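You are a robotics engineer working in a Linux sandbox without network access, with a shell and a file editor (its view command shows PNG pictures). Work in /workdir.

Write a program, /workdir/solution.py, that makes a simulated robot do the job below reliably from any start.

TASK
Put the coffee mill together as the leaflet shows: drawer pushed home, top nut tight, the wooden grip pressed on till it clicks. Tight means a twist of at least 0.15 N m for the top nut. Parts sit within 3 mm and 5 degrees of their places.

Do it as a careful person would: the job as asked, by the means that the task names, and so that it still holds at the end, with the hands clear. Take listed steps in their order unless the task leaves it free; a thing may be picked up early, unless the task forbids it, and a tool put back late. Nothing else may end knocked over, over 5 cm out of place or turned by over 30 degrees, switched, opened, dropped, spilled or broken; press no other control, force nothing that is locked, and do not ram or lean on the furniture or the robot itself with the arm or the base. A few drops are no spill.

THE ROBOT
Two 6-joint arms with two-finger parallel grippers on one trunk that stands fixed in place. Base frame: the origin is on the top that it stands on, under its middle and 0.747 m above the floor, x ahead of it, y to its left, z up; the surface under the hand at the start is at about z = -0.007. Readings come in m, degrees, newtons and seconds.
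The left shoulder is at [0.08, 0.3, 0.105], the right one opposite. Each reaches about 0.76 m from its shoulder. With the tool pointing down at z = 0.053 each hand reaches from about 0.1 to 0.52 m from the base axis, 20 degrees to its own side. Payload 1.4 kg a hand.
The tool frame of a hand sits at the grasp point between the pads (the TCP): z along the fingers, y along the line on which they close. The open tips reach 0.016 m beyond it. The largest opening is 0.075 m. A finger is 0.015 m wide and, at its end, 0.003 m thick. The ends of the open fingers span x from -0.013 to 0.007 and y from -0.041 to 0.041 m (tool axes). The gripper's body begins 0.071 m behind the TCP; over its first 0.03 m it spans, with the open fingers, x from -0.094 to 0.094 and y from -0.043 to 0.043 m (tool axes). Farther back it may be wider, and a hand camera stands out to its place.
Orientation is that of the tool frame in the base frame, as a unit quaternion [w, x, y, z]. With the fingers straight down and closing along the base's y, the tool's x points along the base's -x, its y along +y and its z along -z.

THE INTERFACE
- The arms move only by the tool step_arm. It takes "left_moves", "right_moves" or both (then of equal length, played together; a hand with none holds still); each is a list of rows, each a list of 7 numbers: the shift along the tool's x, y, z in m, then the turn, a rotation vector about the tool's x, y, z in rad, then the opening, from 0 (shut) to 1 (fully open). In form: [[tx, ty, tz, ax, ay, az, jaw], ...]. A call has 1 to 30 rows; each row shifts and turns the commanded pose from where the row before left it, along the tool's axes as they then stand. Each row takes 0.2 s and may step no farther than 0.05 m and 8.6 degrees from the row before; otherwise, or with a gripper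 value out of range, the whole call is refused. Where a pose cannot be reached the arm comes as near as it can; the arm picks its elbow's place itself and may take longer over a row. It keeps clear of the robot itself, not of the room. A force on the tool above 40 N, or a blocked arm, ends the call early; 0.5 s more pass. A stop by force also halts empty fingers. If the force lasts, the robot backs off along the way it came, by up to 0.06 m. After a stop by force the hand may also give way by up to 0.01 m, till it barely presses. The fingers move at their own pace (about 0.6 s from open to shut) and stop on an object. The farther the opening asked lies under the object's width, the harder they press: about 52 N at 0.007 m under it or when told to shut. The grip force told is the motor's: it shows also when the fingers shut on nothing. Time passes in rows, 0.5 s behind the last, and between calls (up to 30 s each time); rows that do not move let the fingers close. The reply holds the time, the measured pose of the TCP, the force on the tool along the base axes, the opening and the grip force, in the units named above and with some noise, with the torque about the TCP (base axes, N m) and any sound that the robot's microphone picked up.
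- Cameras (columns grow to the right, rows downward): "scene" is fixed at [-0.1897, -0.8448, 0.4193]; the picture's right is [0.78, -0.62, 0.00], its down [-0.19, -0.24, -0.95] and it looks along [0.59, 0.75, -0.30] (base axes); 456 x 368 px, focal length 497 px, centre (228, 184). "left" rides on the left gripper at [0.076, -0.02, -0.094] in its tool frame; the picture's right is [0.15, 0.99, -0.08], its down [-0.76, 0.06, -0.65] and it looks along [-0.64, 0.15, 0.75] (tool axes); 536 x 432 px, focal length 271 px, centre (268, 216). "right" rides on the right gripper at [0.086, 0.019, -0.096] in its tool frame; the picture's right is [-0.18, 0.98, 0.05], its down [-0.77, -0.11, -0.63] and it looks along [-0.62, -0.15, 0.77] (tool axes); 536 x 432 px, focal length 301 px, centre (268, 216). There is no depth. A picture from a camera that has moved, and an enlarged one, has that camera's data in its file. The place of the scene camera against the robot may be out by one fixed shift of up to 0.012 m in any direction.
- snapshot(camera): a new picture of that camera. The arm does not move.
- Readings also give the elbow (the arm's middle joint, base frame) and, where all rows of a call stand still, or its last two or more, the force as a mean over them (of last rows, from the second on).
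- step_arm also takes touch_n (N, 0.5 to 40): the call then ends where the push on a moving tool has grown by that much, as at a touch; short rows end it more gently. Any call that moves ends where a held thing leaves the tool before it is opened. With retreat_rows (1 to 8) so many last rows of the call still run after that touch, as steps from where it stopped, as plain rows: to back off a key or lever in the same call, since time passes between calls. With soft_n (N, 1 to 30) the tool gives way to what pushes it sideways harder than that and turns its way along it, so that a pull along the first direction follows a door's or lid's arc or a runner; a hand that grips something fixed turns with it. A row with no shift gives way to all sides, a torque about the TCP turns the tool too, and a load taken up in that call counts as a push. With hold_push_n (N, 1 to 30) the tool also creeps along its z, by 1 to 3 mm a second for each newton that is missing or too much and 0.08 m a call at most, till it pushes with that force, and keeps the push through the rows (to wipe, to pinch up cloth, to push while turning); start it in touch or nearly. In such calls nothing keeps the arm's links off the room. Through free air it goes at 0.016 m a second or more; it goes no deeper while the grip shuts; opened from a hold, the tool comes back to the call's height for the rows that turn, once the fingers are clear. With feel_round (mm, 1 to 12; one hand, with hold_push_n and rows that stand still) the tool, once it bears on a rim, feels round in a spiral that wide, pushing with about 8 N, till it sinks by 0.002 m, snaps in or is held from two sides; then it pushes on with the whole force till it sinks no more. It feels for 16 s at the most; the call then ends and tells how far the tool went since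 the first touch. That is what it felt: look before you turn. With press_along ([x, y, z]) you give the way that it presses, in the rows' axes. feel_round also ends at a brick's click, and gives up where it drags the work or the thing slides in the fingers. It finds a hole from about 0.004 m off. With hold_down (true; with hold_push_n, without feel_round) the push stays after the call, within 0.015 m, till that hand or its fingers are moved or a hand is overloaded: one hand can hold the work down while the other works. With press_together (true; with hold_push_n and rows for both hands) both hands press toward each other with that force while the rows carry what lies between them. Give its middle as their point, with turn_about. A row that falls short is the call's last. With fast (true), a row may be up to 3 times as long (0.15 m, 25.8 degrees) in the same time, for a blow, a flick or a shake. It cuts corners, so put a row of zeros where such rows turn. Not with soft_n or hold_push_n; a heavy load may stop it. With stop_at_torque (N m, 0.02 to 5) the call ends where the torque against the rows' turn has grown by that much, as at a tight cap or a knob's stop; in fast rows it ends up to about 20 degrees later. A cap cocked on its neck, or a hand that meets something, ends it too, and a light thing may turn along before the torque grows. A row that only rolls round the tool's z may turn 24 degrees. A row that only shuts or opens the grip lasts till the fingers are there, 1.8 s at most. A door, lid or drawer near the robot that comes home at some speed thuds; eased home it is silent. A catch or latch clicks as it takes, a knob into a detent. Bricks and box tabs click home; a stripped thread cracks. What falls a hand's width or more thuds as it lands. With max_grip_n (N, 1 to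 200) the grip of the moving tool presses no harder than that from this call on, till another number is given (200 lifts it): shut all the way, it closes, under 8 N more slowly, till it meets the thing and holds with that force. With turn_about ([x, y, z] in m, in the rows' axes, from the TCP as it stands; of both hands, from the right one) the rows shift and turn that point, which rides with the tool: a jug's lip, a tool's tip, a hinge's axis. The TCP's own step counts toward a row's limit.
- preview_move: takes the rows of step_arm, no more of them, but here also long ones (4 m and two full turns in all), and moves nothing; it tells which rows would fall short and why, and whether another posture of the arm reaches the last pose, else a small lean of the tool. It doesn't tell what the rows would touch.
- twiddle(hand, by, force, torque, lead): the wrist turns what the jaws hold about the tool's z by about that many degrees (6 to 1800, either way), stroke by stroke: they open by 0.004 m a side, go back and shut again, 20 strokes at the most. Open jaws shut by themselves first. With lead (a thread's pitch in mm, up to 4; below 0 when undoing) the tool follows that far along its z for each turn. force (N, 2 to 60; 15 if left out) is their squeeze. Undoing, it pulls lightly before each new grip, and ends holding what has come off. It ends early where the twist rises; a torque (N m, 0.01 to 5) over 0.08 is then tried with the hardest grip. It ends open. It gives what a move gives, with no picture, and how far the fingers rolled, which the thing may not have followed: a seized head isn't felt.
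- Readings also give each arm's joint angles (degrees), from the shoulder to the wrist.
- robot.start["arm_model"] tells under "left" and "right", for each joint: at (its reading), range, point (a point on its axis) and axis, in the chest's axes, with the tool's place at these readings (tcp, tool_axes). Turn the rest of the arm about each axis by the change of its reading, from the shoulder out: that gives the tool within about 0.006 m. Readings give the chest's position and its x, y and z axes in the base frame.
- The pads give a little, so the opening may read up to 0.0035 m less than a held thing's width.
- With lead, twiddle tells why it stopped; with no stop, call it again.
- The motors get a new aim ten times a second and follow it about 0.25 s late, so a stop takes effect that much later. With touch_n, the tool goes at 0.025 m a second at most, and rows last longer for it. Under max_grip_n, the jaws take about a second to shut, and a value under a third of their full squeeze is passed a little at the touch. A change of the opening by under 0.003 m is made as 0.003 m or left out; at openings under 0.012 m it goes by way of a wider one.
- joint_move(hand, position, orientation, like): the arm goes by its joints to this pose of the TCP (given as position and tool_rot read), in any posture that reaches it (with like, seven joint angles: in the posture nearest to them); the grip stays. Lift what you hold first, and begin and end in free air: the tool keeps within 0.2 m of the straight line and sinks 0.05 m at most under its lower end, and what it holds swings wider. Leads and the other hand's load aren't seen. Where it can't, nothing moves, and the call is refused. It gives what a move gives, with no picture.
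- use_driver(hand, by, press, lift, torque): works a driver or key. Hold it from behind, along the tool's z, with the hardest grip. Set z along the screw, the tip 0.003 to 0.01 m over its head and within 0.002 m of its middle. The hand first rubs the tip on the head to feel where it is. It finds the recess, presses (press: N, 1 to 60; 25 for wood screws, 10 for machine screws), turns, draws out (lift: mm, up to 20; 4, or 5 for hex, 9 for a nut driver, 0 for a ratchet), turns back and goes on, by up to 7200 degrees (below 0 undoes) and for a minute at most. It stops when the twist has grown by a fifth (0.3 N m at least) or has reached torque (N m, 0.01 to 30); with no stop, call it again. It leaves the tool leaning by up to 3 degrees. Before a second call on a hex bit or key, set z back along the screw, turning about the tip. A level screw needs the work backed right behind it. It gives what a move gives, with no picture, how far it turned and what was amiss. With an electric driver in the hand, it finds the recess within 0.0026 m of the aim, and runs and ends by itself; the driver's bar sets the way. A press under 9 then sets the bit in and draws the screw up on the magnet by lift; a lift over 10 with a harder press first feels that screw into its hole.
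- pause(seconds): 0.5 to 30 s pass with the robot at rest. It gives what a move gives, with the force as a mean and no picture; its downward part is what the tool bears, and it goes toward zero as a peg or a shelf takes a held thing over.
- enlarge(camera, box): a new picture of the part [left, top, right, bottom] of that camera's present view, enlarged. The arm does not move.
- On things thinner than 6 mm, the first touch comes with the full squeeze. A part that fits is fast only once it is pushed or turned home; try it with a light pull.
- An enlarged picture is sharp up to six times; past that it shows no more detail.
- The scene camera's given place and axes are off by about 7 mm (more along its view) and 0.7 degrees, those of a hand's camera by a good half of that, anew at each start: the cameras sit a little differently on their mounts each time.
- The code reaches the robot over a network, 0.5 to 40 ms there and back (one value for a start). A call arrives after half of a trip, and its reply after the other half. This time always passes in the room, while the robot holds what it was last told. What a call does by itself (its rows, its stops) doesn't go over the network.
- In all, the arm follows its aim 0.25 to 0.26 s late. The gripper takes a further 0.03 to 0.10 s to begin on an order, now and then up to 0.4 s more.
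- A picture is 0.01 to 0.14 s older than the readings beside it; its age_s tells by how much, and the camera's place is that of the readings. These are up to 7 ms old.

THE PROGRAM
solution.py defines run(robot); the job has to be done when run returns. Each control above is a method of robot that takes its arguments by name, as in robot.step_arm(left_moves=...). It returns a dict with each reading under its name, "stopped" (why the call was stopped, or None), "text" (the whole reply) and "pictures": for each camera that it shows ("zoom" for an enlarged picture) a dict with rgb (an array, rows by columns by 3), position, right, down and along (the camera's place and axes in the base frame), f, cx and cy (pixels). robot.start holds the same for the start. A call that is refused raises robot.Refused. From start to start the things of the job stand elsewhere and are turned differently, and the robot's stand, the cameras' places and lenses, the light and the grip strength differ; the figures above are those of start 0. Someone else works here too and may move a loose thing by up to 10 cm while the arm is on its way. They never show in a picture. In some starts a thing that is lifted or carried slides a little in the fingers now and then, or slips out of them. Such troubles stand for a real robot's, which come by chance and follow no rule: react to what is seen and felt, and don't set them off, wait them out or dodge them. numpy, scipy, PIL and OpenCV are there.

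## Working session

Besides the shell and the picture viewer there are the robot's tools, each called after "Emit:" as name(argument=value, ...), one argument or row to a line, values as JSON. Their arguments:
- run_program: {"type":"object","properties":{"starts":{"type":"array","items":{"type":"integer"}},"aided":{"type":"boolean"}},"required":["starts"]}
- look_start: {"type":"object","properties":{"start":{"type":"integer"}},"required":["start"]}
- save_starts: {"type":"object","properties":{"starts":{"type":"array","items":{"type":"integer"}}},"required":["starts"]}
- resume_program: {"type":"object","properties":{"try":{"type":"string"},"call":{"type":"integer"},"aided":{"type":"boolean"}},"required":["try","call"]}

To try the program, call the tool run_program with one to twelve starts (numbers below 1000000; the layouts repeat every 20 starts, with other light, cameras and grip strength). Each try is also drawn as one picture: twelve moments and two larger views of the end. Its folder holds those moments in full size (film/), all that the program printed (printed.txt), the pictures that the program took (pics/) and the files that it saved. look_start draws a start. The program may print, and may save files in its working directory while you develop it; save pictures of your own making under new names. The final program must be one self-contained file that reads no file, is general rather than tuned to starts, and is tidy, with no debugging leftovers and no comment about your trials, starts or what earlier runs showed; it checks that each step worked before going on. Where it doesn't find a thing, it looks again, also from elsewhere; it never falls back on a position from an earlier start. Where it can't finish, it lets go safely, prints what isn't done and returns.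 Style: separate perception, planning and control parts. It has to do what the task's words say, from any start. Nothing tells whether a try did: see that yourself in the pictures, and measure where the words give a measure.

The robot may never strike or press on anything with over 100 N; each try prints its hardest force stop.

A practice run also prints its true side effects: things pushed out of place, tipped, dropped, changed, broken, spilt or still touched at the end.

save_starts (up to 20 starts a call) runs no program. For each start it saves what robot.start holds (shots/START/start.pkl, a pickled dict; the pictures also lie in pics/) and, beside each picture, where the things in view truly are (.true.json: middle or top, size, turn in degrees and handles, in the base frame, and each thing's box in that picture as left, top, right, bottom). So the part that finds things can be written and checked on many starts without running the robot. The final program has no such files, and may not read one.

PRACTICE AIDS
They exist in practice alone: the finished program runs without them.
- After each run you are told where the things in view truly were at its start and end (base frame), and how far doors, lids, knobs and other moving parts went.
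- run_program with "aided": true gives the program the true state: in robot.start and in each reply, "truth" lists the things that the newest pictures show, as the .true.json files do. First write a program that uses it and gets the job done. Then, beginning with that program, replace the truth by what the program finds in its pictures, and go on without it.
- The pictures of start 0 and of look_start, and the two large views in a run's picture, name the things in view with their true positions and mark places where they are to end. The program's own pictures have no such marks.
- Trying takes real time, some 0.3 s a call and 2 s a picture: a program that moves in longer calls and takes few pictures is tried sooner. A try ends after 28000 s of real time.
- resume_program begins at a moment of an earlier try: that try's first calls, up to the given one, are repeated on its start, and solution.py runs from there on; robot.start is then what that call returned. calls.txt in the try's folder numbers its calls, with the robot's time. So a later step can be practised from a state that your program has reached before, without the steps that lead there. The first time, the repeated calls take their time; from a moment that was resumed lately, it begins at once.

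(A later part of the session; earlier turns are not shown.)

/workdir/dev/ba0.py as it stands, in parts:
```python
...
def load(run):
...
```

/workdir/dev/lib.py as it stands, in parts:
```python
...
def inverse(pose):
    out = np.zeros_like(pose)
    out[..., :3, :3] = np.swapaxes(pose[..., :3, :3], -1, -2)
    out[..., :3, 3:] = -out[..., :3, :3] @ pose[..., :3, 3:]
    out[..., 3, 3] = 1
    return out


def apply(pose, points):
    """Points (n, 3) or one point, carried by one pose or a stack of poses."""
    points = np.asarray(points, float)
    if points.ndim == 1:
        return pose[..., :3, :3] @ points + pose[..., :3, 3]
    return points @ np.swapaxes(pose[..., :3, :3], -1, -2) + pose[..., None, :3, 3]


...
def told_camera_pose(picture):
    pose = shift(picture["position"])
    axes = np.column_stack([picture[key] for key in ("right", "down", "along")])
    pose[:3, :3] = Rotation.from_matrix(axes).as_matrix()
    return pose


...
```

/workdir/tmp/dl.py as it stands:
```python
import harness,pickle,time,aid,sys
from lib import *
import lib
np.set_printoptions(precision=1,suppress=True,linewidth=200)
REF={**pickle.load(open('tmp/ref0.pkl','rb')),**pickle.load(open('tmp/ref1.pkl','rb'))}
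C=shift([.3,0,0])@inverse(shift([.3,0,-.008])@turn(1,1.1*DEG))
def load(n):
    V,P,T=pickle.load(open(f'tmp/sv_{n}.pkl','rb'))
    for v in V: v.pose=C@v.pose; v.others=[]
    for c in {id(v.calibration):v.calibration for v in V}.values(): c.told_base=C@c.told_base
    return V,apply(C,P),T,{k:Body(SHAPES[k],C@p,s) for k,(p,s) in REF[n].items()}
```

Emit:
run_program(
  starts=[135,136,137,138],
)

```text
start 135: the program ran to its end; ended at 1215 s after 862 calls; force stops 0; side effects: none; picture: runs/059_start135/film.png
truly, at the start (base frame, m): mill body middle [0.333, -0.074, 0.046], turned -100.0 degrees; mill drawer middle [0.116, -0.084, 0.011], turned -57.0 degrees; burr shaft middle [0.284, -0.215, 0.07], turned 90.0 degrees; ring burr middle [0.417, -0.314, 0.004], turned 89.0 degrees; copper hopper middle [0.406, 0.192, 0.024], turned 138.0 degrees; hopper lid middle [0.319, 0.104, 0.005], turned -96.0 degrees; thrust collar middle [0.197, 0.001, -0.001], turned -55.0 degrees; crank middle [0.173, -0.273, 0.007], turned 21.0 degrees; top nut middle [0.375, -0.177, 0.003], turned -96.0 degrees; crank grip middle [0.256, -0.315, 0.006], turned 19.0 degrees; tube cap middle [0.342, 0.332, 0.002], turned -74.0 degrees; tube cap middle [0.382, 0.385, 0.002], turned -84.0 degrees; tube cap middle [0.482, 0.34, 0.002], turned -68.0 degrees; burr holder middle [0.284, -0.215, 0.006], turned -109.0 degrees; tube cap middle [0.436, 0.44, 0.002], turned -112.0 degrees; tube cap middle [0.339, 0.437, 0.002], turned -109.0 degrees
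truly, at the end (base frame, m): mill body middle [0.328, 0.001, 0.046], turned -164.0 degrees; mill drawer middle [0.324, 0.015, 0.023], turned -165.0 degrees; copper hopper middle [0.328, 0.003, 0.115], turned 111.0 degrees; hopper lid middle [0.328, 0.003, 0.151], turned -33.0 degrees; thrust collar middle [0.329, 0.003, 0.168], turned -69.0 degrees; crank middle [0.336, -0.038, 0.187], turned -79.0 degrees; top nut middle [0.329, 0.002, 0.194], turned 72.0 degrees; crank grip middle [0.344, -0.079, 0.2], turned -49.0 degrees; tube cap middle [0.223, 0.325, 0.002], turned -132.0 degrees; tube cap middle [0.342, 0.332, 0.002], turned -74.0 degrees; burr holder middle [0.285, -0.215, 0.006], turned -108.0 degrees; tube cap middle [0.482, 0.34, 0.002], turned -68.0 degrees; scrap tray middle [0.305, -0.605, 0.012], turned -95.0 degrees; leaflet middle [0.574, -0.073, 0.131], turned -96.0 degrees
To put the grip on: the grip has shifted.
The mill is put together.

start 136: the program ran to its end; ended at 1258 s after 907 calls; force stops 0; side effects: none; picture: runs/059_start136/film.png
truly, at the start (base frame, m): mill body middle [0.365, 0.199, 0.047], turned 83.0 degrees; mill drawer middle [0.188, 0.179, 0.013], turned 0.0 degrees; burr shaft middle [0.406, 0.034, 0.072], turned -75.0 degrees; ring burr middle [0.328, 0.019, 0.006], turned -151.0 degrees; copper hopper middle [0.211, 0.361, 0.026], turned -69.0 degrees; hopper lid middle [0.369, 0.324, 0.007], turned -161.0 degrees; thrust collar middle [0.382, -0.123, 0.001], turned -64.0 degrees; crank middle [0.351, -0.225, 0.009], turned 172.0 degrees; top nut middle [0.204, 0.082, 0.005], turned -16.0 degrees; crank grip middle [0.314, -0.102, 0.008], turned -81.0 degrees; scrap tray middle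 [0.451, -0.458, 0.014], turned -125.0 degrees; tube cap middle [0.389, 0.495, 0.004], turned -80.0 degrees; tube cap middle [0.308, 0.493, 0.004], turned -102.0 degrees; burr holder middle [0.406, 0.034, 0.008], turned -80.0 degrees; leaflet middle [0.575, 0.068, 0.119], turned -86.0 degrees; tube cap middle [0.414, 0.605, 0.004], turned -134.0 degrees
truly, at the end (base frame, m): mill body middle [0.25, -0.047, 0.047], turned 163.0 degrees; mill drawer middle [0.254, -0.034, 0.025], turned 163.0 degrees; copper hopper middle [0.25, -0.045, 0.117], turned -73.0 degrees; hopper lid middle [0.25, -0.044, 0.153], turned -150.0 degrees; thrust collar middle [0.25, -0.044, 0.17], turned -7.0 degrees; crank middle [0.244, -0.003, 0.188], turned 98.0 degrees; top nut middle [0.25, -0.043, 0.196], turned 59.0 degrees; crank grip middle [0.239, 0.039, 0.2], turned -175.0 degrees; tube cap middle [0.208, 0.493, 0.004], turned -96.0 degrees; tube cap middle [0.389, 0.495, 0.004], turned -80.0 degrees; scrap tray middle [0.451, -0.458, 0.014], turned -125.0 degrees; burr holder middle [0.407, 0.034, 0.008], turned -80.0 degrees; tube cap middle [0.414, 0.605, 0.004], turned -134.0 degrees; filter housing middle [0.33, -0.725, 0.097], turned -30.0 degrees; leaflet middle [0.575, 0.068, 0.119], turned -86.0 degrees
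The mill is put together.

start 137: the program ran to its end; ended at 1339 s after 935 calls; force stops 0; side effects: none; picture: runs/059_start137/film.png
truly, at the start (base frame, m): mill body middle [0.405, 0.039, 0.051], turned -12.0 degrees; mill drawer middle [0.253, 0.088, 0.016], turned 84.0 degrees; burr shaft middle [0.446, -0.152, 0.076], turned 141.0 degrees; ring burr middle [0.249, -0.005, 0.009], turned -43.0 degrees; copper hopper middle [0.231, 0.19, 0.029], turned -103.0 degrees; hopper lid middle [0.372, 0.242, 0.009], turned 4.0 degrees; thrust collar middle [0.302, -0.112, 0.003], turned -164.0 degrees; crank middle [0.525, -0.336, 0.012], turned -84.0 degrees; top nut middle [0.386, -0.297, 0.007], turned -78.0 degrees; crank grip middle [0.295, -0.184, 0.011], turned 167.0 degrees; tube cap middle [0.359, 0.36, 0.007], turned -142.0 degrees; tube cap middle [0.472, 0.355, 0.007], turned -79.0 degrees; tube cap middle [0.367, 0.429, 0.007], turned -41.0 degrees; tube cap middle [0.3, 0.398, 0.007], turned -152.0 degrees; burr holder middle [0.446, -0.152, 0.011], turned -97.0 degrees; tube cap middle [0.484, 0.441, 0.007], turned -119.0 degrees
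truly, at the end (base frame, m): mill body middle [0.311, 0.019, 0.051], turned -59.0 degrees; mill drawer middle [0.299, 0.012, 0.028], turned -60.0 degrees; copper hopper middle [0.311, 0.019, 0.121], turned -141.0 degrees; hopper lid middle [0.311, 0.019, 0.158], turned -71.0 degrees; thrust collar middle [0.311, 0.019, 0.174], turned 169.0 degrees; crank middle [0.322, -0.021, 0.194], turned -75.0 degrees; top nut middle [0.311, 0.019, 0.201], turned 20.0 degrees; crank grip middle [0.333, -0.061, 0.206], turned -94.0 degrees; tube cap middle [0.359, 0.36, 0.007], turned -142.0 degrees; tube cap middle [0.3, 0.398, 0.007], turned -152.0 degrees; tube cap middle [0.367, 0.429, 0.007], turned -41.0 degrees; tube cap middle [0.472, 0.355, 0.007], turned -79.0 degrees; tube cap middle [0.398, 0.486, 0.007], turned -131.0 degrees; tube cap middle [0.484, 0.441, 0.007], turned -119.0 degrees; burr holder middle [0.446, -0.151, 0.011], turned -96.0 degrees; tube cap middle [0.548, 0.398, 0.007], turned -122.0 degrees
To put the drawer in: the ring has shifted.
To put the drawer in: an arm was stopped in row 9 (left hand): the held thing left the tool; the commanded pose is now the measured one.
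The mill is put together.

start 138: the program ran to its end; ended at 1200 s after 837 calls; force stops 0; side effects: none; picture: runs/059_start138/film.png
truly, at the start (base frame, m): mill body middle [0.393, 0.045, 0.045], turned 43.0 degrees; mill drawer middle [0.223, 0.158, 0.011], turned -17.0 degrees; burr shaft middle [0.433, -0.167, 0.069], turned -64.0 degrees; ring burr middle [0.42, -0.093, 0.004], turned 32.0 degrees; copper hopper middle [0.55, 0.294, 0.024], turned 156.0 degrees; hopper lid middle [0.396, 0.246, 0.005], turned 45.0 degrees; thrust collar middle [0.509, -0.369, -0.001], turned 96.0 degrees; crank middle [0.379, -0.371, 0.007], turned 42.0 degrees; top nut middle [0.343, -0.256, 0.003], turned -28.0 degrees; crank grip middle [0.294, -0.108, 0.006], turned -170.0 degrees; tube cap middle [0.445, 0.338, 0.002], turned -60.0 degrees; tube cap middle [0.344, 0.356, 0.002], turned -111.0 degrees; tube cap middle [0.293, 0.323, 0.002], turned -124.0 degrees; tube cap middle [0.392, 0.424, 0.002], turned -84.0 degrees; burr holder middle [0.433, -0.167, 0.006], turned -110.0 degrees; tube cap middle [0.506, 0.385, 0.002], turned -91.0 degrees
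truly, at the end (base frame, m): mill body middle [0.296, -0.001, 0.045], turned -61.0 degrees; copper hopper middle [0.296, -0.001, 0.112], turned 176.0 degrees; hopper lid middle [0.297, -0.001, 0.148], turned -59.0 degrees; thrust collar middle [0.297, -0.001, 0.164], turned 169.0 degrees; crank middle [0.307, -0.04, 0.182], turned -76.0 degrees; top nut middle [0.297, -0.002, 0.189], turned 33.0 degrees; crank grip middle [0.317, -0.08, 0.194], turned -123.0 degrees; tube cap middle [0.293, 0.323, 0.002], turned -124.0 degrees; tube cap middle [0.344, 0.356, 0.002], turned -111.0 degrees; tube cap middle [0.445, 0.338, 0.002], turned -60.0 degrees; burr holder middle [0.435, -0.166, 0.006], turned -110.0 degrees; tube cap middle [0.506, 0.385, 0.002], turned -91.0 degrees; tube cap middle [0.482, 0.446, 0.002], turned -81.0 degrees; dose stand middle [0.397, 0.655, 0.016], turned -86.0 degrees
The mill is put together.
```

View /workdir/runs/059_start138/film.png

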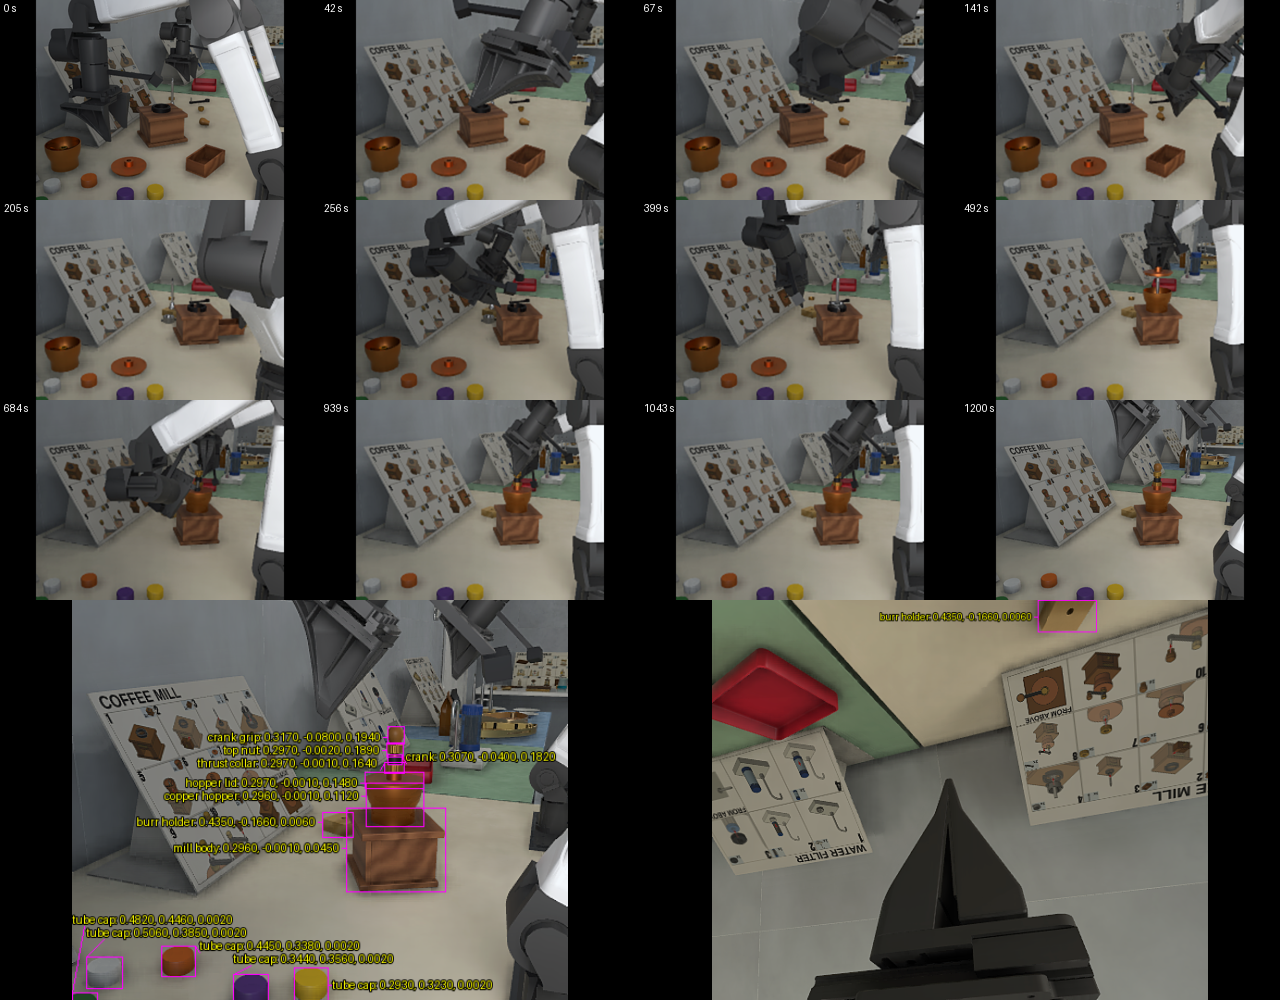

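```bash
cd /workdir; cp solution.py tmp/solution_059.py; ls runs/059_start138 runs/059_start138/film; du -sh runs; df -h /workdir | tail -1
```

```text
runs/059_start138:
calls.txt
film
film.png
pics
printed.txt
solution.py

runs/059_start138/film:
00_0s.png
01_42s.png
02_67s.png
03_141s.png
04_205s.png
05_256s.png
06_399s.png
07_492s.png
08_684s.png
09_939s.png
10_1043s.png
11_1200s.png
17G	runs
/dev/vda        252G   19G   63G  24% /
```

```bash
cd /workdir && ls runs/059_start138/pics | head -8; ls runs/059_start138/pics | wc -l; cat > tmp/lf.py <<'EOF'
import cv2,glob,numpy as np,sys
# rectify the leaflet of each run onto a reference through SIFT
sift=cv2.SIFT_create()
def feats(f):
    im=cv2.imread(f); k,d=sift.detectAndCompute(cv2.cvtColor(im,cv2.COLOR_BGR2GRAY),None); return im,k,d
import json
outs=[]
for d in sys.argv[1:]:
    best=None
    for f in sorted(glob.glob(d+'/pics/*.json'))[:60]:
        if 'scene' in f or 'true' in f: continue
        j=json.load(open(f)); p=np.array(j['position']); a=np.array(j['along'])
        v=np.array([.58,0,.13])-p; s=a@v/np.linalg.norm(v)+.3*v[0]/np.linalg.norm(v)
        if best is None or s>best[0]: best=(s,f,j)
    s,f,j=best; im=cv2.imread(f[:-5]+'.png')
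    y,z=np.meshgrid(np.linspace(.33,-.33,600),np.linspace(.31,-.02,300))
    P=np.stack([.58+(z-.12)*.55,y,z],-1)-j['position']
    u=P@j['right']/(P@j['along'])*j['f']+j['cx']; v=P@j['down']/(P@j['along'])*j['f']+j['cy']
    o=cv2.remap(im,u.astype(np.float32),v.astype(np.float32),cv2.INTER_CUBIC); o=cv2.convertScaleAbs(o,alpha=200/np.percentile(o,95)); cv2.putText(o,d[-3:],(2,14),0,.5,(0,0,255)); outs.append(o)
while len(outs)%3: outs.append(0*outs[0])
cv2.imwrite('tmp/m.png',np.vstack([np.hstack(outs[i:i+3]) for i in range(0,len(outs),3)]))
EOF
python3 tmp/lf.py runs/059* runs/054* runs/051_start12[5-8]
```

```text
000_left.json
000_left.png
000_right.json
000_right.png
000_scene.json
000_scene.png
001_left.json
001_left.png
538Traceback (most recent call last):
  File "/workdir/tmp/lf.py", line 15, in <module>
    s,f,j=best; im=cv2.imread(f[:-5]+'.png')
    ^^^^^
TypeError: cannot unpack non-iterable NoneType object
```

View /workdir/tmp/m.png

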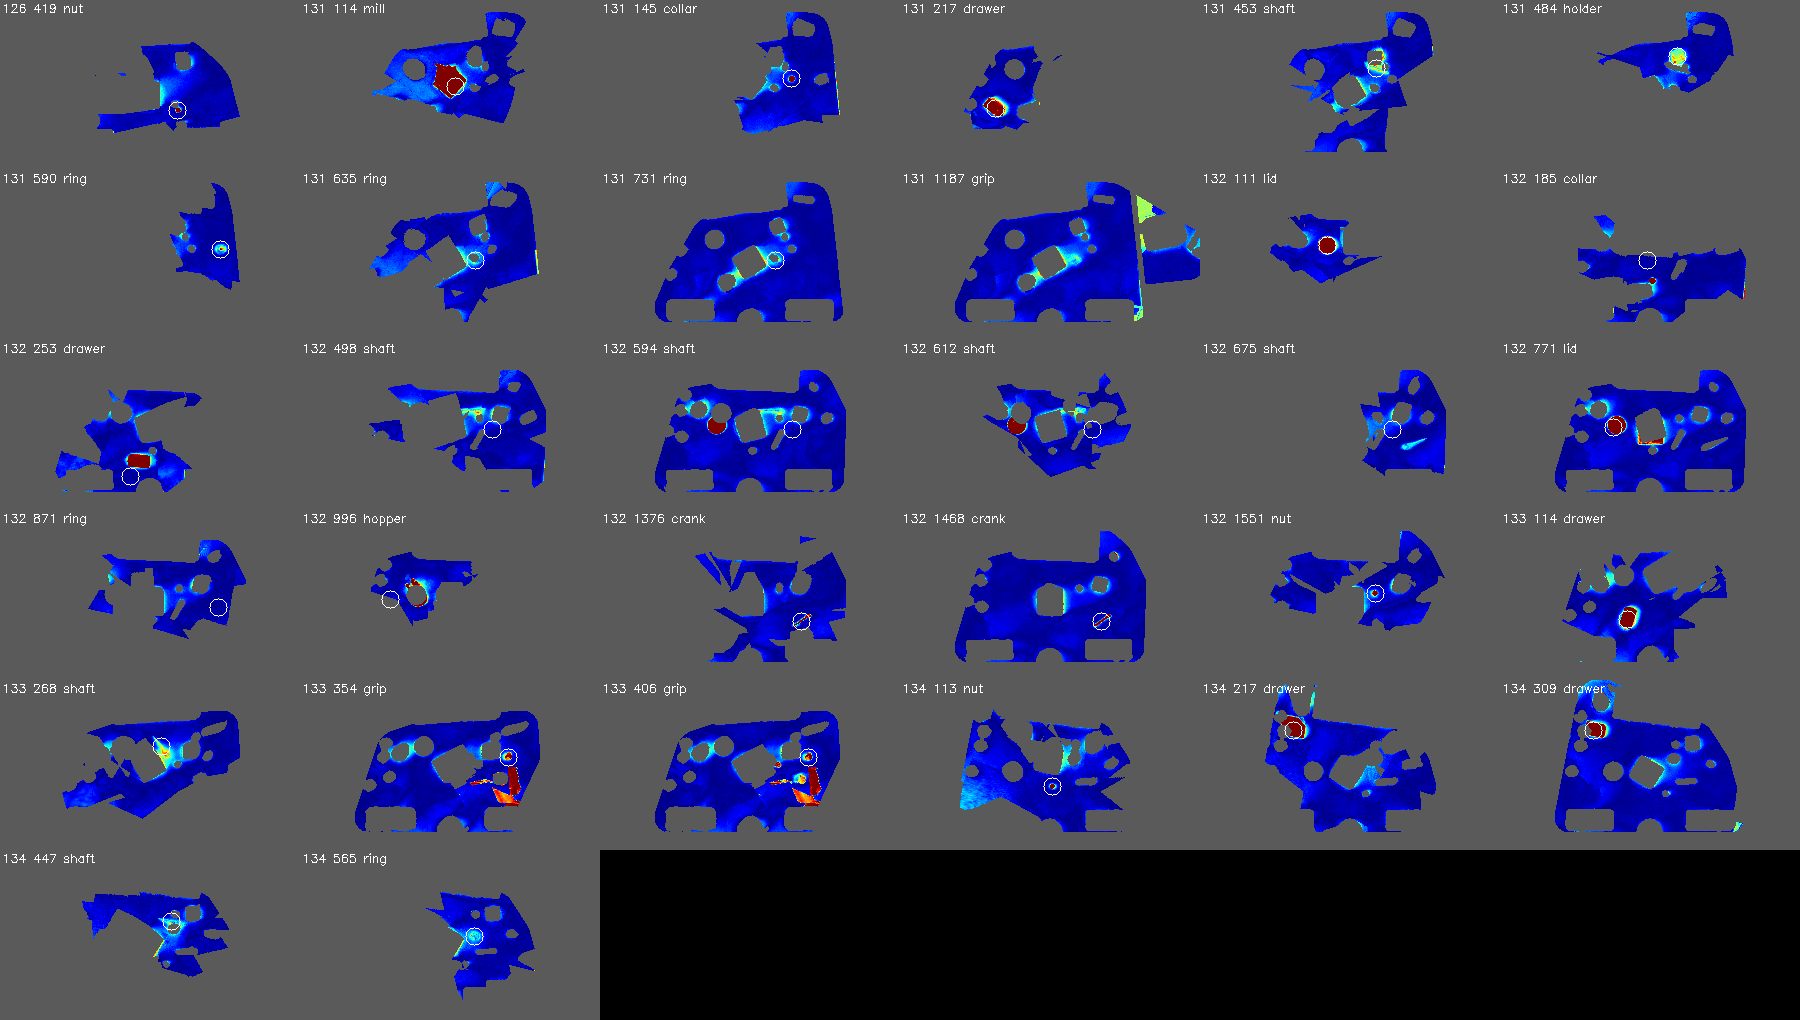

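```bash
cd /workdir && cat > tmp/lf.py <<'EOF'
from dl import *
import json,glob
outs=[]
def add(tag,cands):
    def sc(c):
        v=np.array([.58,0,.13])-c[0][:3,3]; return (c[0][:3,2]@v+.3*v[0])/norm(v)
    T,f,c,get=max(cands,key=sc)
    y,z=np.meshgrid(np.linspace(.3,-.3,480),np.linspace(.30,-.01,250))
    P=apply(inverse(T),np.stack([.58+(z-.12)*.55,y,z],-1)); uv=(P[...,:2]/P[...,2:]*f+c).astype(np.float32)
    o=cv2.remap(get(),uv,None,cv2.INTER_CUBIC); o=cv2.convertScaleAbs(o,alpha=210/np.percentile(o,95)); cv2.putText(o,tag,(2,14),0,.5,(0,0,255)); outs.append(o)
for d in sorted(glob.glob('runs/059*')):
    C=[]
    for f in sorted(glob.glob(d+'/pics/*.json'))[:50]:
        if 'scene' in f: continue
        j=json.load(open(f)); C.append((told_camera_pose(j),j['f'],[j['cx'],j['cy']],lambda f=f:cv2.imread(f[:-5]+'.png')))
    add(d[-3:],C)
for n in range(0,12):
    V=load(n)[0]; add(str(n),[(v.pose,v.f,v.centre,lambda v=v:v.rgb[...,::-1].copy()) for v in V])
cv2.imwrite('tmp/m.png',np.vstack([np.hstack(outs[i:i+4]) for i in range(0,len(outs),4)]))
EOF
PYTHONPATH=tmp:$PYTHONPATH ./py tmp/lf.py
```

```text
(no output)
```

View /workdir/tmp/m.png

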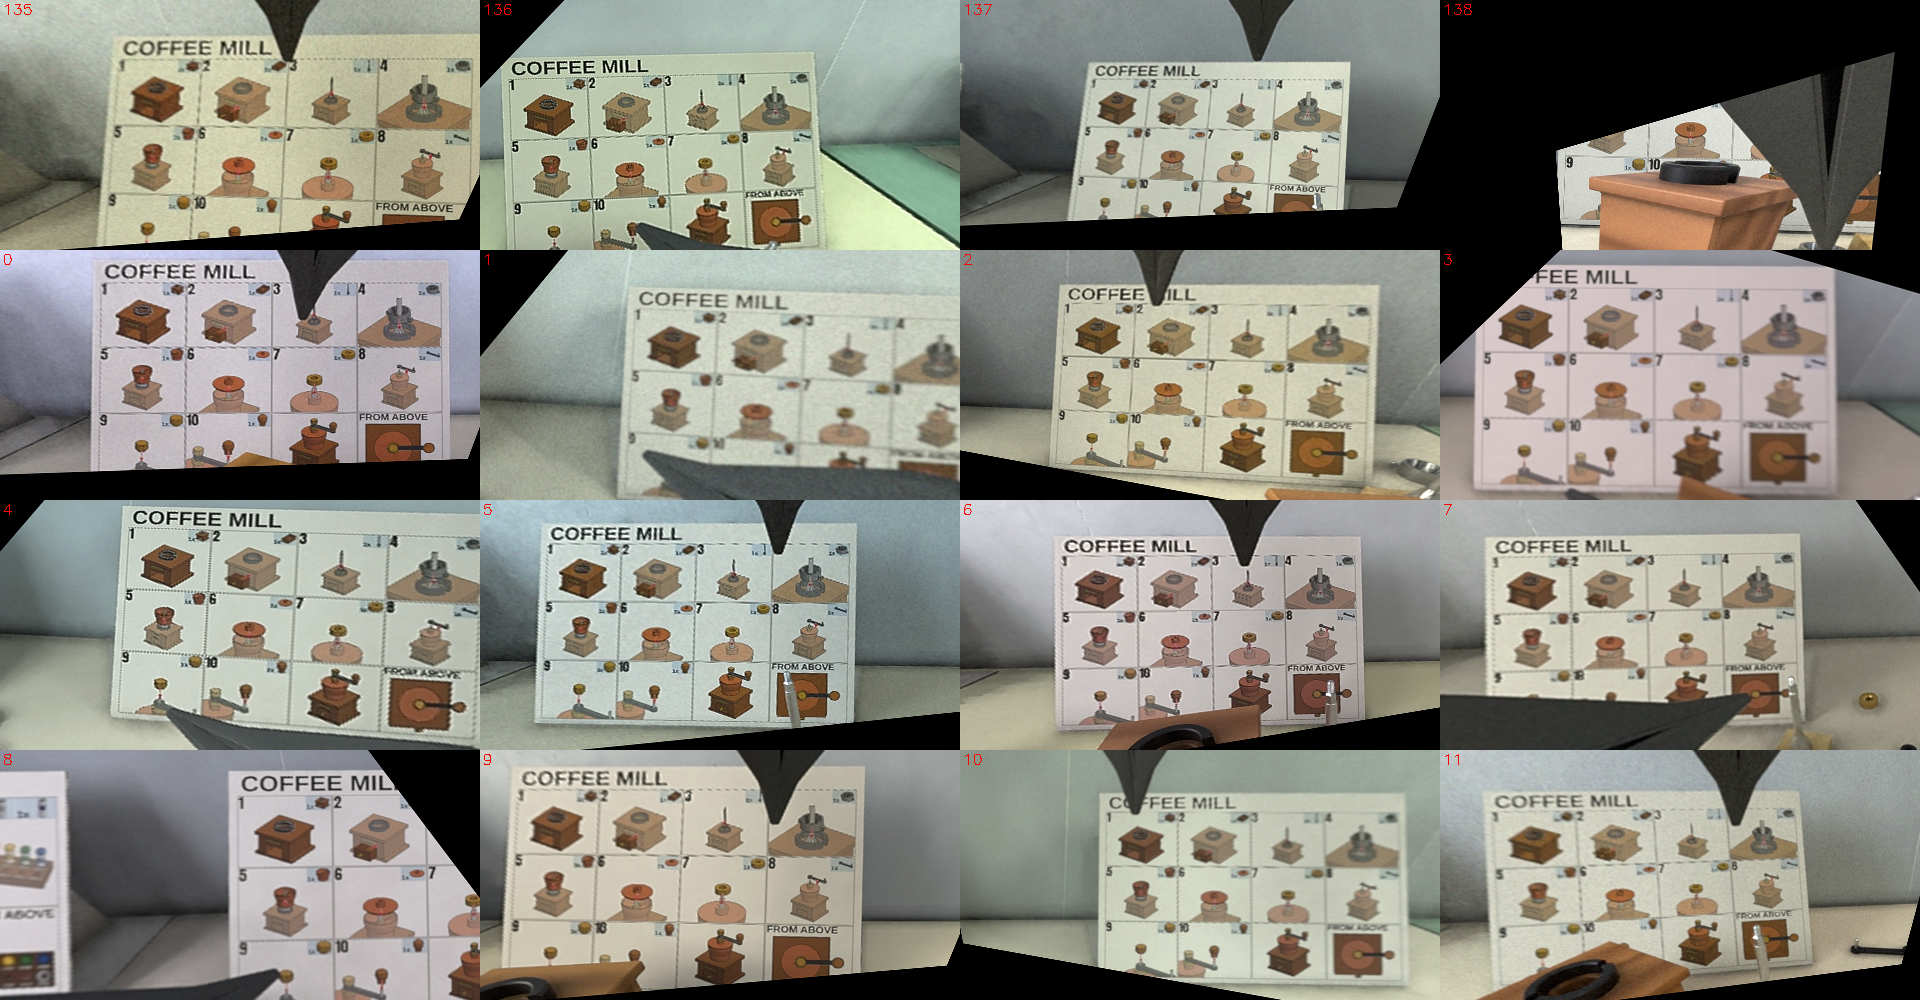

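```bash
cd /workdir && python3 - <<'EOF'
import json,glob
f=sorted(glob.glob('shots/6/**/*.true.json',recursive=True))[0]
j=json.load(open(f)); print(type(j)); 
L=j if isinstance(j,list) else j.get('things',j)
for t in (L if isinstance(L,list) else [L])[:4]: print(t)
EOF
grep -E " (stroke|hard|X|x)" runs/051_start127/log.txt | cut -c1-260 | awk 'NR%3==1' | tail -32; tail -30 runs/051_start127/printed.txt | cut -c1-600
```

```text
<class 'dict'>
{'name': 'mill body', 'centre': [0.405, -0.061, 0.05], 'size': [0.126, 0.124, 0.103], 'yaw': 104.0, 'tilt': 0, 'foot_top_z': [-0.001, 0.102]}
{'name': 'mill drawer', 'centre': [0.291, 0.072, 0.016], 'size': [0.057, 0.114, 0.035], 'yaw': 104.0, 'tilt': 0, 'foot_top_z': [-0.001, 0.034]}
{'name': 'burr shaft', 'centre': [0.437, -0.176, 0.074], 'size': [0.028, 0.028, 0.14], 'yaw': -90.0, 'tilt': 0, 'foot_top_z': [0.004, 0.144]}
{'name': 'ring burr', 'centre': [0.29, -0.121, 0.009], 'size': [0.055, 0.041, 0.021], 'yaw': 105.0, 'tilt': 0, 'foot_top_z': [-0.001, 0.02]}
659 902s stroke 0 0.01 [ 0.6 -0.3  0.2] TRUE nut c=[ -1.9   0.3 200.5] yaw 4 tilt 1 z [192. 210.] 0.07
683 948s stroke 3 0.02 [ 1.8 -0.5  1.2] TRUE nut c=[ -2.2   1.3 200.5] yaw 54 tilt 1 z [191. 210.] 0.07
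704 987s stroke 6 0.02 [ 1.8 -1.1  1.4] TRUE nut c=[ -1.5   2.6 199.5] yaw 108 tilt 1 z [191. 209.] 0.07
725 1026s stroke 9 0.04 [ 1.5 -1.8  1.5] TRUE nut c=[ -0.6   2.8 198.5] yaw 162 tilt 1 z [190. 208.] 0.07
746 1066s stroke 12 0.05 [ 1.5 -2.7  1.5] TRUE nut c=[ -1.5   2.6 197.5] yaw -143 tilt 1 z [189. 207.] 0.07
766 1104s stroke 15 0.04 [ 1.9 -3.6  1.7] TRUE nut c=[ -1.5   2.6 196.5] yaw -86 tilt 1 z [188. 207.] 0.07
785 1141s stroke 18 0.03 [ 1.6 -4.4  1.4] TRUE nut c=[ -1.5   2.6 196.5] yaw -33 tilt 1 z [187. 206.] 0.07
805 1181s stroke 21 0.04 [ 1.5 -5.   1.5] TRUE nut c=[ -1.5   2.6 195.5] yaw 22 tilt 1 z [187. 205.] 0.07
To put the ring on: the ring doesn't go down.
To put the ring on: an arm was stopped in row 19 (left hand): the held thing left the tool; the commanded pose is now the measured one.
To put the nut on: the collar isn't where it was.
To put the grip on: the grip doesn't go down.
DONE
1264 calls 3097s
```

```bash
cd /workdir && awk '$1>=800 && $1<1146' runs/051_start127/log.txt | grep -v -E " (at|trim|pulse|learn|fit|viewpoint) " | cut -c1-200 | awk 'NR%3==0' | head -70
```

```text
817 1205s fine 1 0 0.010 -99.00 110.00 -77.00 -17.00 22.20 -166.43 5.30 2.40 5.30 -0.76 5.82 -12.46 255.83 88.87 179.90 0.26 -0.64 0.56 -0.72 0.62 0.82
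820 1210s fine 1 3 0.020 -110.00 110.00 -79.00 -17.00 22.20 -178.18 3.80 2.90 3.30 0.08 6.09 -12.40 255.56 88.87 179.51 0.39 -0.56 0.43 -0.96 1.16 1.10
823 1215s fine 1 6 0.030 -122.00 110.00 -79.00 -17.00 22.20 169.52 3.70 2.50 4.70 0.89 6.04 -12.22 256.03 88.62 180.16 0.18 -0.56 0.47 -1.36 0.94 0.77
826 1219s fine 1 9 0.050 -134.00 111.00 -78.00 -17.00 22.20 157.35 3.40 3.10 4.80 1.19 5.90 -12.03 255.31 88.47 180.38 0.16 -0.63 0.53 -1.86 1.28 0.64
829 1224s fine 1 12 0.020 -146.00 111.00 -78.00 -17.00 22.20 145.40 -0.70 -3.00 -2.20 2.21 5.37 -12.22 255.69 88.54 180.22 0.20 0.01 -1.07 -1.25 0.86 0.81
832 1229s fine 1 15 0.050 -157.00 111.00 -78.00 -17.00 22.20 133.72 -2.20 -5.40 -5.40 3.16 4.65 -12.30 255.60 88.65 180.23 0.28 0.77 -1.15 0.19 0.90 1.17
835 1233s fine 1 18 0.070 -170.00 111.00 -78.00 -17.00 22.20 121.53 -2.40 -6.60 -5.40 3.89 4.18 -12.26 255.81 88.59 180.29 0.12 1.01 -1.51 0.09 1.07 0.97
838 1238s fine 1 21 0.060 178.00 111.00 -78.00 -17.00 22.20 109.49 -2.60 -5.90 -5.80 4.44 2.77 -11.88 255.88 88.73 180.22 0.21 0.69 -1.06 0.11 0.65 0.92
841 1243s fine 1 24 0.070 167.00 111.00 -78.00 -17.00 22.20 97.81 -2.00 -6.70 -5.30 4.84 1.92 -12.02 256.23 88.70 180.53 0.21 0.97 -1.37 0.39 0.76 1.23
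851 1259s fine 1 1 0.070 155.00 111.00 -78.00 -17.00 22.50 -170.28 3.00 1.70 3.00 0.14 6.72 -12.07 256.27 88.53 180.39 0.18 -0.51 0.37 -1.38 0.92 0.94
854 1264s fine 1 4 0.040 143.00 111.00 -78.00 -17.00 22.50 177.76 4.70 1.30 4.70 1.34 7.20 -12.35 256.10 88.71 180.01 0.29 -0.57 0.58 -1.72 1.14 1.02
857 1268s fine 1 7 0.060 131.00 111.00 -78.00 -17.00 22.50 165.89 3.90 3.00 4.50 2.30 6.66 -12.27 255.90 88.81 180.31 0.20 -0.85 1.03 -2.11 1.05 1.14
860 1273s fine 1 10 0.130 119.00 111.00 -78.00 -17.00 22.50 153.88 2.20 1.90 5.30 2.82 7.08 -12.36 255.70 88.53 180.24 -0.06 -0.55 0.66 -3.15 1.88 1.06
863 1278s fine 1 13 0.260 108.00 111.00 -78.00 -17.00 22.50 142.72 -1.10 0.10 3.00 3.15 6.69 -12.36 255.54 88.57 180.09 -0.05 0.39 -0.15 -3.27 2.89 1.93
866 1282s fine 1 16 0.360 97.00 111.00 -79.00 -17.00 22.50 131.03 -5.10 -6.00 -4.50 4.47 6.18 -12.44 255.63 88.45 179.90 -0.33 1.40 -2.02 -1.71 3.49 2.22
869 1287s fine 1 19 0.250 92.00 111.00 -79.00 -17.00 22.20 118.32 -3.80 -7.00 -4.20 4.54 4.12 -12.28 255.63 88.46 179.80 -0.46 1.41 -2.15 -1.49 3.53 1.58
872 1292s fine 1 22 0.270 90.00 109.00 -80.00 -17.00 21.90 107.07 -2.60 -4.60 -3.20 6.82 3.11 -12.51 255.84 88.56 179.97 -0.27 1.27 -1.65 -0.99 2.90 2.35
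875 1296s fine 1 25 0.420 82.00 107.00 -82.00 -17.00 21.90 95.84 -6.10 -7.70 -4.10 7.37 1.76 -12.49 256.72 88.44 180.31 -0.77 1.45 -1.91 -2.18 4.90 3.41
884 1312s fine 1 2 0.060 72.00 110.00 -80.00 -17.00 22.20 -174.42 4.70 2.80 5.20 -0.20 5.60 -12.49 256.35 88.78 180.81 0.22 -0.56 0.39 -1.48 1.49 0.64
887 1317s fine 1 5 0.080 61.00 111.00 -81.00 -17.00 22.20 173.79 3.70 1.90 5.30 0.57 5.75 -12.52 256.10 88.67 180.63 0.26 -0.66 0.61 -1.72 1.55 0.92
890 1321s fine 1 8 0.060 49.00 110.00 -81.00 -17.00 22.20 161.70 4.20 2.80 4.60 1.76 5.45 -12.58 256.07 88.70 180.61 0.11 -0.63 0.64 -1.86 1.43 0.82
893 1326s fine 1 11 0.110 38.00 111.00 -81.00 -17.00 22.20 150.02 -1.70 -2.70 -1.10 2.49 4.88 -12.36 255.86 88.48 180.64 -0.01 0.47 -0.70 -1.34 1.85 1.12
896 1331s fine 1 14 0.080 26.00 111.00 -81.00 -17.00 22.20 138.12 -2.20 -3.80 -4.20 3.19 4.32 -12.30 255.91 88.57 180.55 -0.06 0.98 -1.56 -0.31 1.88 1.31
899 1335s fine 1 17 0.150 15.00 111.00 -82.00 -17.00 22.20 126.25 -2.60 -5.30 -4.90 3.52 3.80 -12.42 255.57 88.38 180.71 0.03 1.00 -1.55 -0.34 2.14 1.57
902 1340s fine 1 20 0.150 4.00 111.00 -82.00 -17.00 21.90 114.46 -2.20 -6.80 -5.10 4.89 2.48 -12.55 255.53 88.43 180.42 -0.03 0.87 -1.23 -0.44 2.05 1.75
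905 1345s fine 1 23 0.160 -8.00 111.00 -83.00 -17.00 21.90 102.18 -1.10 -6.20 -5.50 5.17 1.28 -12.44 255.60 88.51 180.54 -0.18 0.89 -1.26 -0.57 1.97 1.52
914 1360s fine 1 0 0.150 -17.00 109.00 -84.00 -17.00 22.50 -165.44 4.90 2.20 3.70 1.76 5.87 -13.15 257.20 88.69 180.84 0.17 -0.78 0.94 -1.57 1.15 1.72
917 1365s fine 1 3 0.200 -29.00 110.00 -83.00 -17.00 22.50 -177.86 2.60 1.80 6.40 1.04 6.75 -12.89 255.97 88.40 180.61 -0.25 -0.30 0.25 -3.59 2.50 0.96
920 1370s fine 1 6 0.240 -40.00 111.00 -83.00 -17.00 22.50 170.62 3.30 2.00 4.60 1.71 6.56 -12.96 255.87 88.48 180.71 -0.18 -0.71 0.89 -4.27 2.97 1.48
923 1374s fine 1 9 0.270 -51.00 111.00 -83.00 -17.00 22.50 158.78 0.50 2.50 4.90 2.99 6.48 -12.87 255.45 88.19 180.79 -0.24 -0.32 0.34 -4.03 3.41 1.57
926 1379s fine 1 12 0.280 -63.00 111.00 -83.00 -17.00 22.50 146.96 -0.30 2.40 5.60 3.98 5.53 -12.51 255.77 88.45 180.64 -0.43 -0.15 0.66 -4.70 3.89 1.69
929 1384s fine 1 15 0.320 -74.00 111.00 -83.00 -17.00 22.50 135.13 -6.30 -5.50 -4.20 4.58 4.44 -13.11 255.40 88.31 180.58 -0.50 1.24 -1.78 -1.95 3.96 1.97
932 1388s fine 1 18 0.130 -78.00 111.00 -84.00 -17.00 22.20 122.02 -4.10 -5.90 -4.60 4.32 3.36 -12.92 255.63 88.58 180.18 -0.20 1.36 -1.97 -0.58 2.72 1.19
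935 1393s fine 1 21 0.300 -85.00 110.00 -86.00 -17.00 21.90 111.08 -6.20 -6.50 -3.80 5.72 2.54 -12.87 256.26 88.04 181.10 -0.47 1.28 -1.77 -1.58 3.92 2.32
938 1398s fine 1 24 0.250 -97.00 110.00 -87.00 -17.00 21.90 99.06 -4.80 -5.30 -4.00 5.72 1.27 -12.82 256.94 88.43 180.72 -0.54 1.32 -1.78 -1.40 3.74 2.55
946 1412s fine 1 1 0.200 -102.00 110.00 -88.00 -17.00 22.20 -170.05 2.90 1.50 4.50 0.49 6.01 -13.74 256.47 88.56 180.35 -0.14 -0.56 0.69 -3.34 2.32 0.77
949 1417s fine 1 4 0.300 -109.00 109.00 -89.00 -17.00 21.90 178.65 2.60 2.10 4.60 1.67 5.35 -13.65 256.65 88.59 180.44 -0.18 -0.56 0.67 -3.64 3.02 1.32
952 1422s fine 1 7 0.670 -112.00 108.00 -90.00 -17.00 21.90 168.47 -0.90 0.40 6.00 2.60 4.19 -14.11 256.42 88.10 181.17 -1.09 -0.20 0.14 -7.64 7.12 2.22
955 1426s fine 1 10 0.120 -109.00 110.00 -87.00 -17.00 22.20 154.05 1.50 2.70 4.90 0.48 1.90 -13.93 255.06 88.34 180.11 -0.38 -0.78 0.74 -3.71 3.77 0.61
958 1431s fine 1 13 0.360 -111.00 108.00 -89.00 -17.00 21.60 143.49 -1.50 -0.70 1.10 3.50 2.66 -13.41 256.35 88.34 180.96 -0.37 -0.19 -0.08 -0.81 3.42 2.24
961 1436s fine 1 16 0.470 -114.00 106.00 -91.00 -17.00 22.20 131.36 -6.70 -5.90 -5.40 3.76 1.48 -14.03 256.50 88.13 181.08 -0.94 0.95 -1.52 -3.28 5.94 1.88
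964 1440s fine 1 19 0.180 -113.00 106.00 -90.00 -17.00 21.60 117.96 -2.90 -5.90 -4.90 2.07 1.91 -14.17 257.65 88.75 180.35 0.02 1.26 -1.75 0.22 2.15 1.46
967 1445s fine 1 22 0.430 -114.00 106.00 -91.00 -17.00 21.30 106.55 -3.60 -7.10 -4.70 0.73 1.83 -14.18 256.25 88.30 180.48 -0.33 1.01 -1.46 -1.58 3.64 2.54
977 1461s fine 1 1 0.040 -99.00 119.00 -77.00 -17.00 21.90 -170.38 5.00 2.90 4.50 -1.03 5.69 -13.29 254.40 88.64 179.57 0.30 -0.90 1.08 -1.55 1.02 0.88
980 1466s fine 1 4 0.230 -109.00 109.00 -86.00 -17.00 21.90 178.83 3.80 1.20 4.70 1.03 6.51 -13.28 256.14 88.37 180.04 0.14 -0.80 1.07 -2.80 1.83 2.02
983 1471s fine 1 7 0.550 -110.00 110.00 -86.00 -17.00 22.20 167.48 -0.90 0.70 5.10 -1.07 4.86 -13.23 254.85 88.16 180.01 -0.89 -0.45 0.24 -7.50 6.55 1.71
986 1475s fine 1 10 0.350 -117.00 111.00 -91.00 -17.00 22.50 154.64 -1.60 0.40 2.20 -0.12 4.02 -13.27 254.73 88.74 179.20 -0.67 -0.67 0.59 -5.30 4.42 1.35
994 1488s fine -1 1 -0.010 -110.00 120.00 -84.00 -17.00 22.50 101.91 1.20 5.60 5.20 3.97 1.60 -12.96 255.39 88.74 180.17 -0.34 -0.73 0.66 -0.58 -1.20 -0.51
997 1493s fine -1 4 0.020 -98.00 132.00 -72.00 -17.00 22.50 113.95 2.10 5.60 4.50 3.31 1.85 -12.93 256.57 88.33 181.43 -0.08 -1.04 1.15 -0.61 -0.91 -0.48
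1000 1498s fine -1 7 0.060 -86.00 144.00 -60.00 -17.00 22.50 126.02 2.00 4.20 3.50 2.51 2.20 -12.92 255.77 88.84 180.24 -0.15 -1.24 1.42 -1.12 -0.62 -0.47
1003 1502s fine -1 10 0.020 -74.00 155.00 -48.00 -17.00 22.50 137.90 1.30 4.60 4.10 2.50 2.68 -12.78 255.78 88.69 179.99 -0.23 -1.14 1.27 -0.81 -0.84 -0.71
1006 1507s fine -1 13 0.020 -61.00 168.00 -36.00 -17.00 22.50 150.32 0.20 2.60 1.90 2.69 2.97 -12.51 256.40 88.38 180.83 -0.45 -0.71 0.72 1.10 -0.91 -0.43
1009 1511s fine -1 16 0.040 -49.00 180.00 -24.00 -17.00 22.50 162.40 -5.20 -4.60 -0.10 2.14 3.25 -12.78 256.41 88.61 180.82 -0.37 0.67 -0.98 1.07 -0.91 -0.41
1012 1516s fine -1 19 0.030 -38.00 -169.00 -12.00 -17.00 22.50 174.03 -3.00 -0.60 1.10 0.56 3.36 -12.75 256.23 88.60 180.53 -0.42 0.49 -0.74 0.49 -0.63 -0.83
1015 1521s fine -1 22 -0.010 -25.00 -156.00 0.00 -17.00 22.50 -173.65 -4.40 -3.80 -0.40 0.95 3.84 -12.64 257.03 88.35 181.10 -0.36 0.90 -1.16 1.25 -1.09 -0.43
1018 1525s fine -1 25 -0.020 -13.00 -145.00 12.00 -17.00 22.50 -161.76 -6.20 -2.20 -0.30 -0.91 3.89 -12.79 256.26 88.65 180.68 -0.23 0.73 -0.93 0.42 -0.33 -0.46
1026 1541s fine -1 2 0.020 -1.00 -132.00 25.00 -17.00 21.90 105.67 1.10 6.50 5.70 4.22 0.28 -12.48 256.14 88.73 180.34 -0.38 -1.32 1.42 -1.16 -0.98 -0.95
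1029 1545s fine -1 5 0.030 12.00 -120.00 37.00 -17.00 21.90 118.13 1.80 4.80 5.30 4.21 1.24 -12.25 255.95 88.52 180.42 -0.37 -1.00 0.96 -0.76 -0.69 -0.55
1032 1550s fine -1 8 0.030 24.00 -108.00 49.00 -17.00 21.90 130.11 1.80 5.20 4.10 3.69 2.17 -12.24 256.05 88.64 180.34 -0.29 -1.10 1.13 -1.01 -0.48 -0.63
1035 1555s fine -1 11 0.060 36.00 -96.00 62.00 -17.00 21.90 142.43 1.70 5.30 5.20 3.24 3.04 -12.11 255.62 88.40 180.17 -0.11 -1.00 0.99 -0.72 -0.21 -0.37
1038 1559s fine -1 14 0.030 48.00 -84.00 74.00 -17.00 21.90 154.48 -4.50 -2.90 -7.00 3.03 3.76 -12.92 256.06 88.84 180.27 -0.23 -0.11 -1.12 0.86 -0.34 -0.38
1041 1564s fine -1 17 0.000 60.00 -72.00 85.00 -17.00 21.90 166.26 -4.70 -2.30 -0.40 2.24 3.64 -12.23 255.92 88.71 180.24 -0.34 0.45 -0.76 0.47 -0.53 -0.65
1044 1569s fine -1 20 0.030 71.00 -60.00 97.00 -17.00 21.90 177.91 -6.30 -3.80 -0.20 1.46 3.92 -12.21 256.03 88.58 180.63 -0.56 0.66 -0.98 0.45 -0.80 -1.05
1047 1573s fine -1 23 0.040 84.00 -48.00 109.00 -17.00 21.90 -169.84 -5.90 -2.90 0.10 0.30 4.27 -12.13 255.69 88.62 180.42 -0.24 0.61 -0.86 0.62 -0.73 -0.58
1056 1590s fine -1 0 0.010 95.00 -36.00 121.00 -17.00 22.50 97.66 1.10 4.70 3.60 4.49 1.25 -12.58 255.60 88.44 180.39 -0.27 -0.89 0.87 -0.89 -0.94 -0.86
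1059 1594s fine -1 3 0.030 108.00 -24.00 133.00 -17.00 22.50 109.92 1.00 3.90 3.40 4.58 1.62 -12.53 255.86 88.41 180.29 -0.36 -1.01 1.04 -0.70 -1.28 -0.65
1062 1599s fine -1 6 0.050 120.00 -12.00 145.00 -17.00 22.50 122.05 1.50 5.70 4.80 3.82 2.29 -12.44 256.14 88.77 180.39 -0.30 -1.01 1.06 -0.98 -0.73 -0.54
1065 1604s fine -1 9 0.010 132.00 0.00 157.00 -17.00 22.50 134.08 1.50 4.30 4.20 3.70 2.84 -12.41 255.73 88.38 180.11 -0.41 -0.93 0.94 -0.81 -0.88 -0.60
1068 1608s fine -1 12 0.050 144.00 12.00 170.00 -17.00 22.50 146.31 3.10 5.10 4.40 3.61 3.24 -12.47 255.85 88.54 180.22 -0.30 -0.95 1.02 -0.34 -1.10 -0.42
1071 1613s fine -1 15 0.020 156.00 23.00 -179.00 -17.00 22.50 158.15 -4.40 -3.10 0.40 2.40 4.44 -12.44 255.99 88.45 180.70 -0.25 0.30 -0.87 0.87 -0.36 -0.65
```

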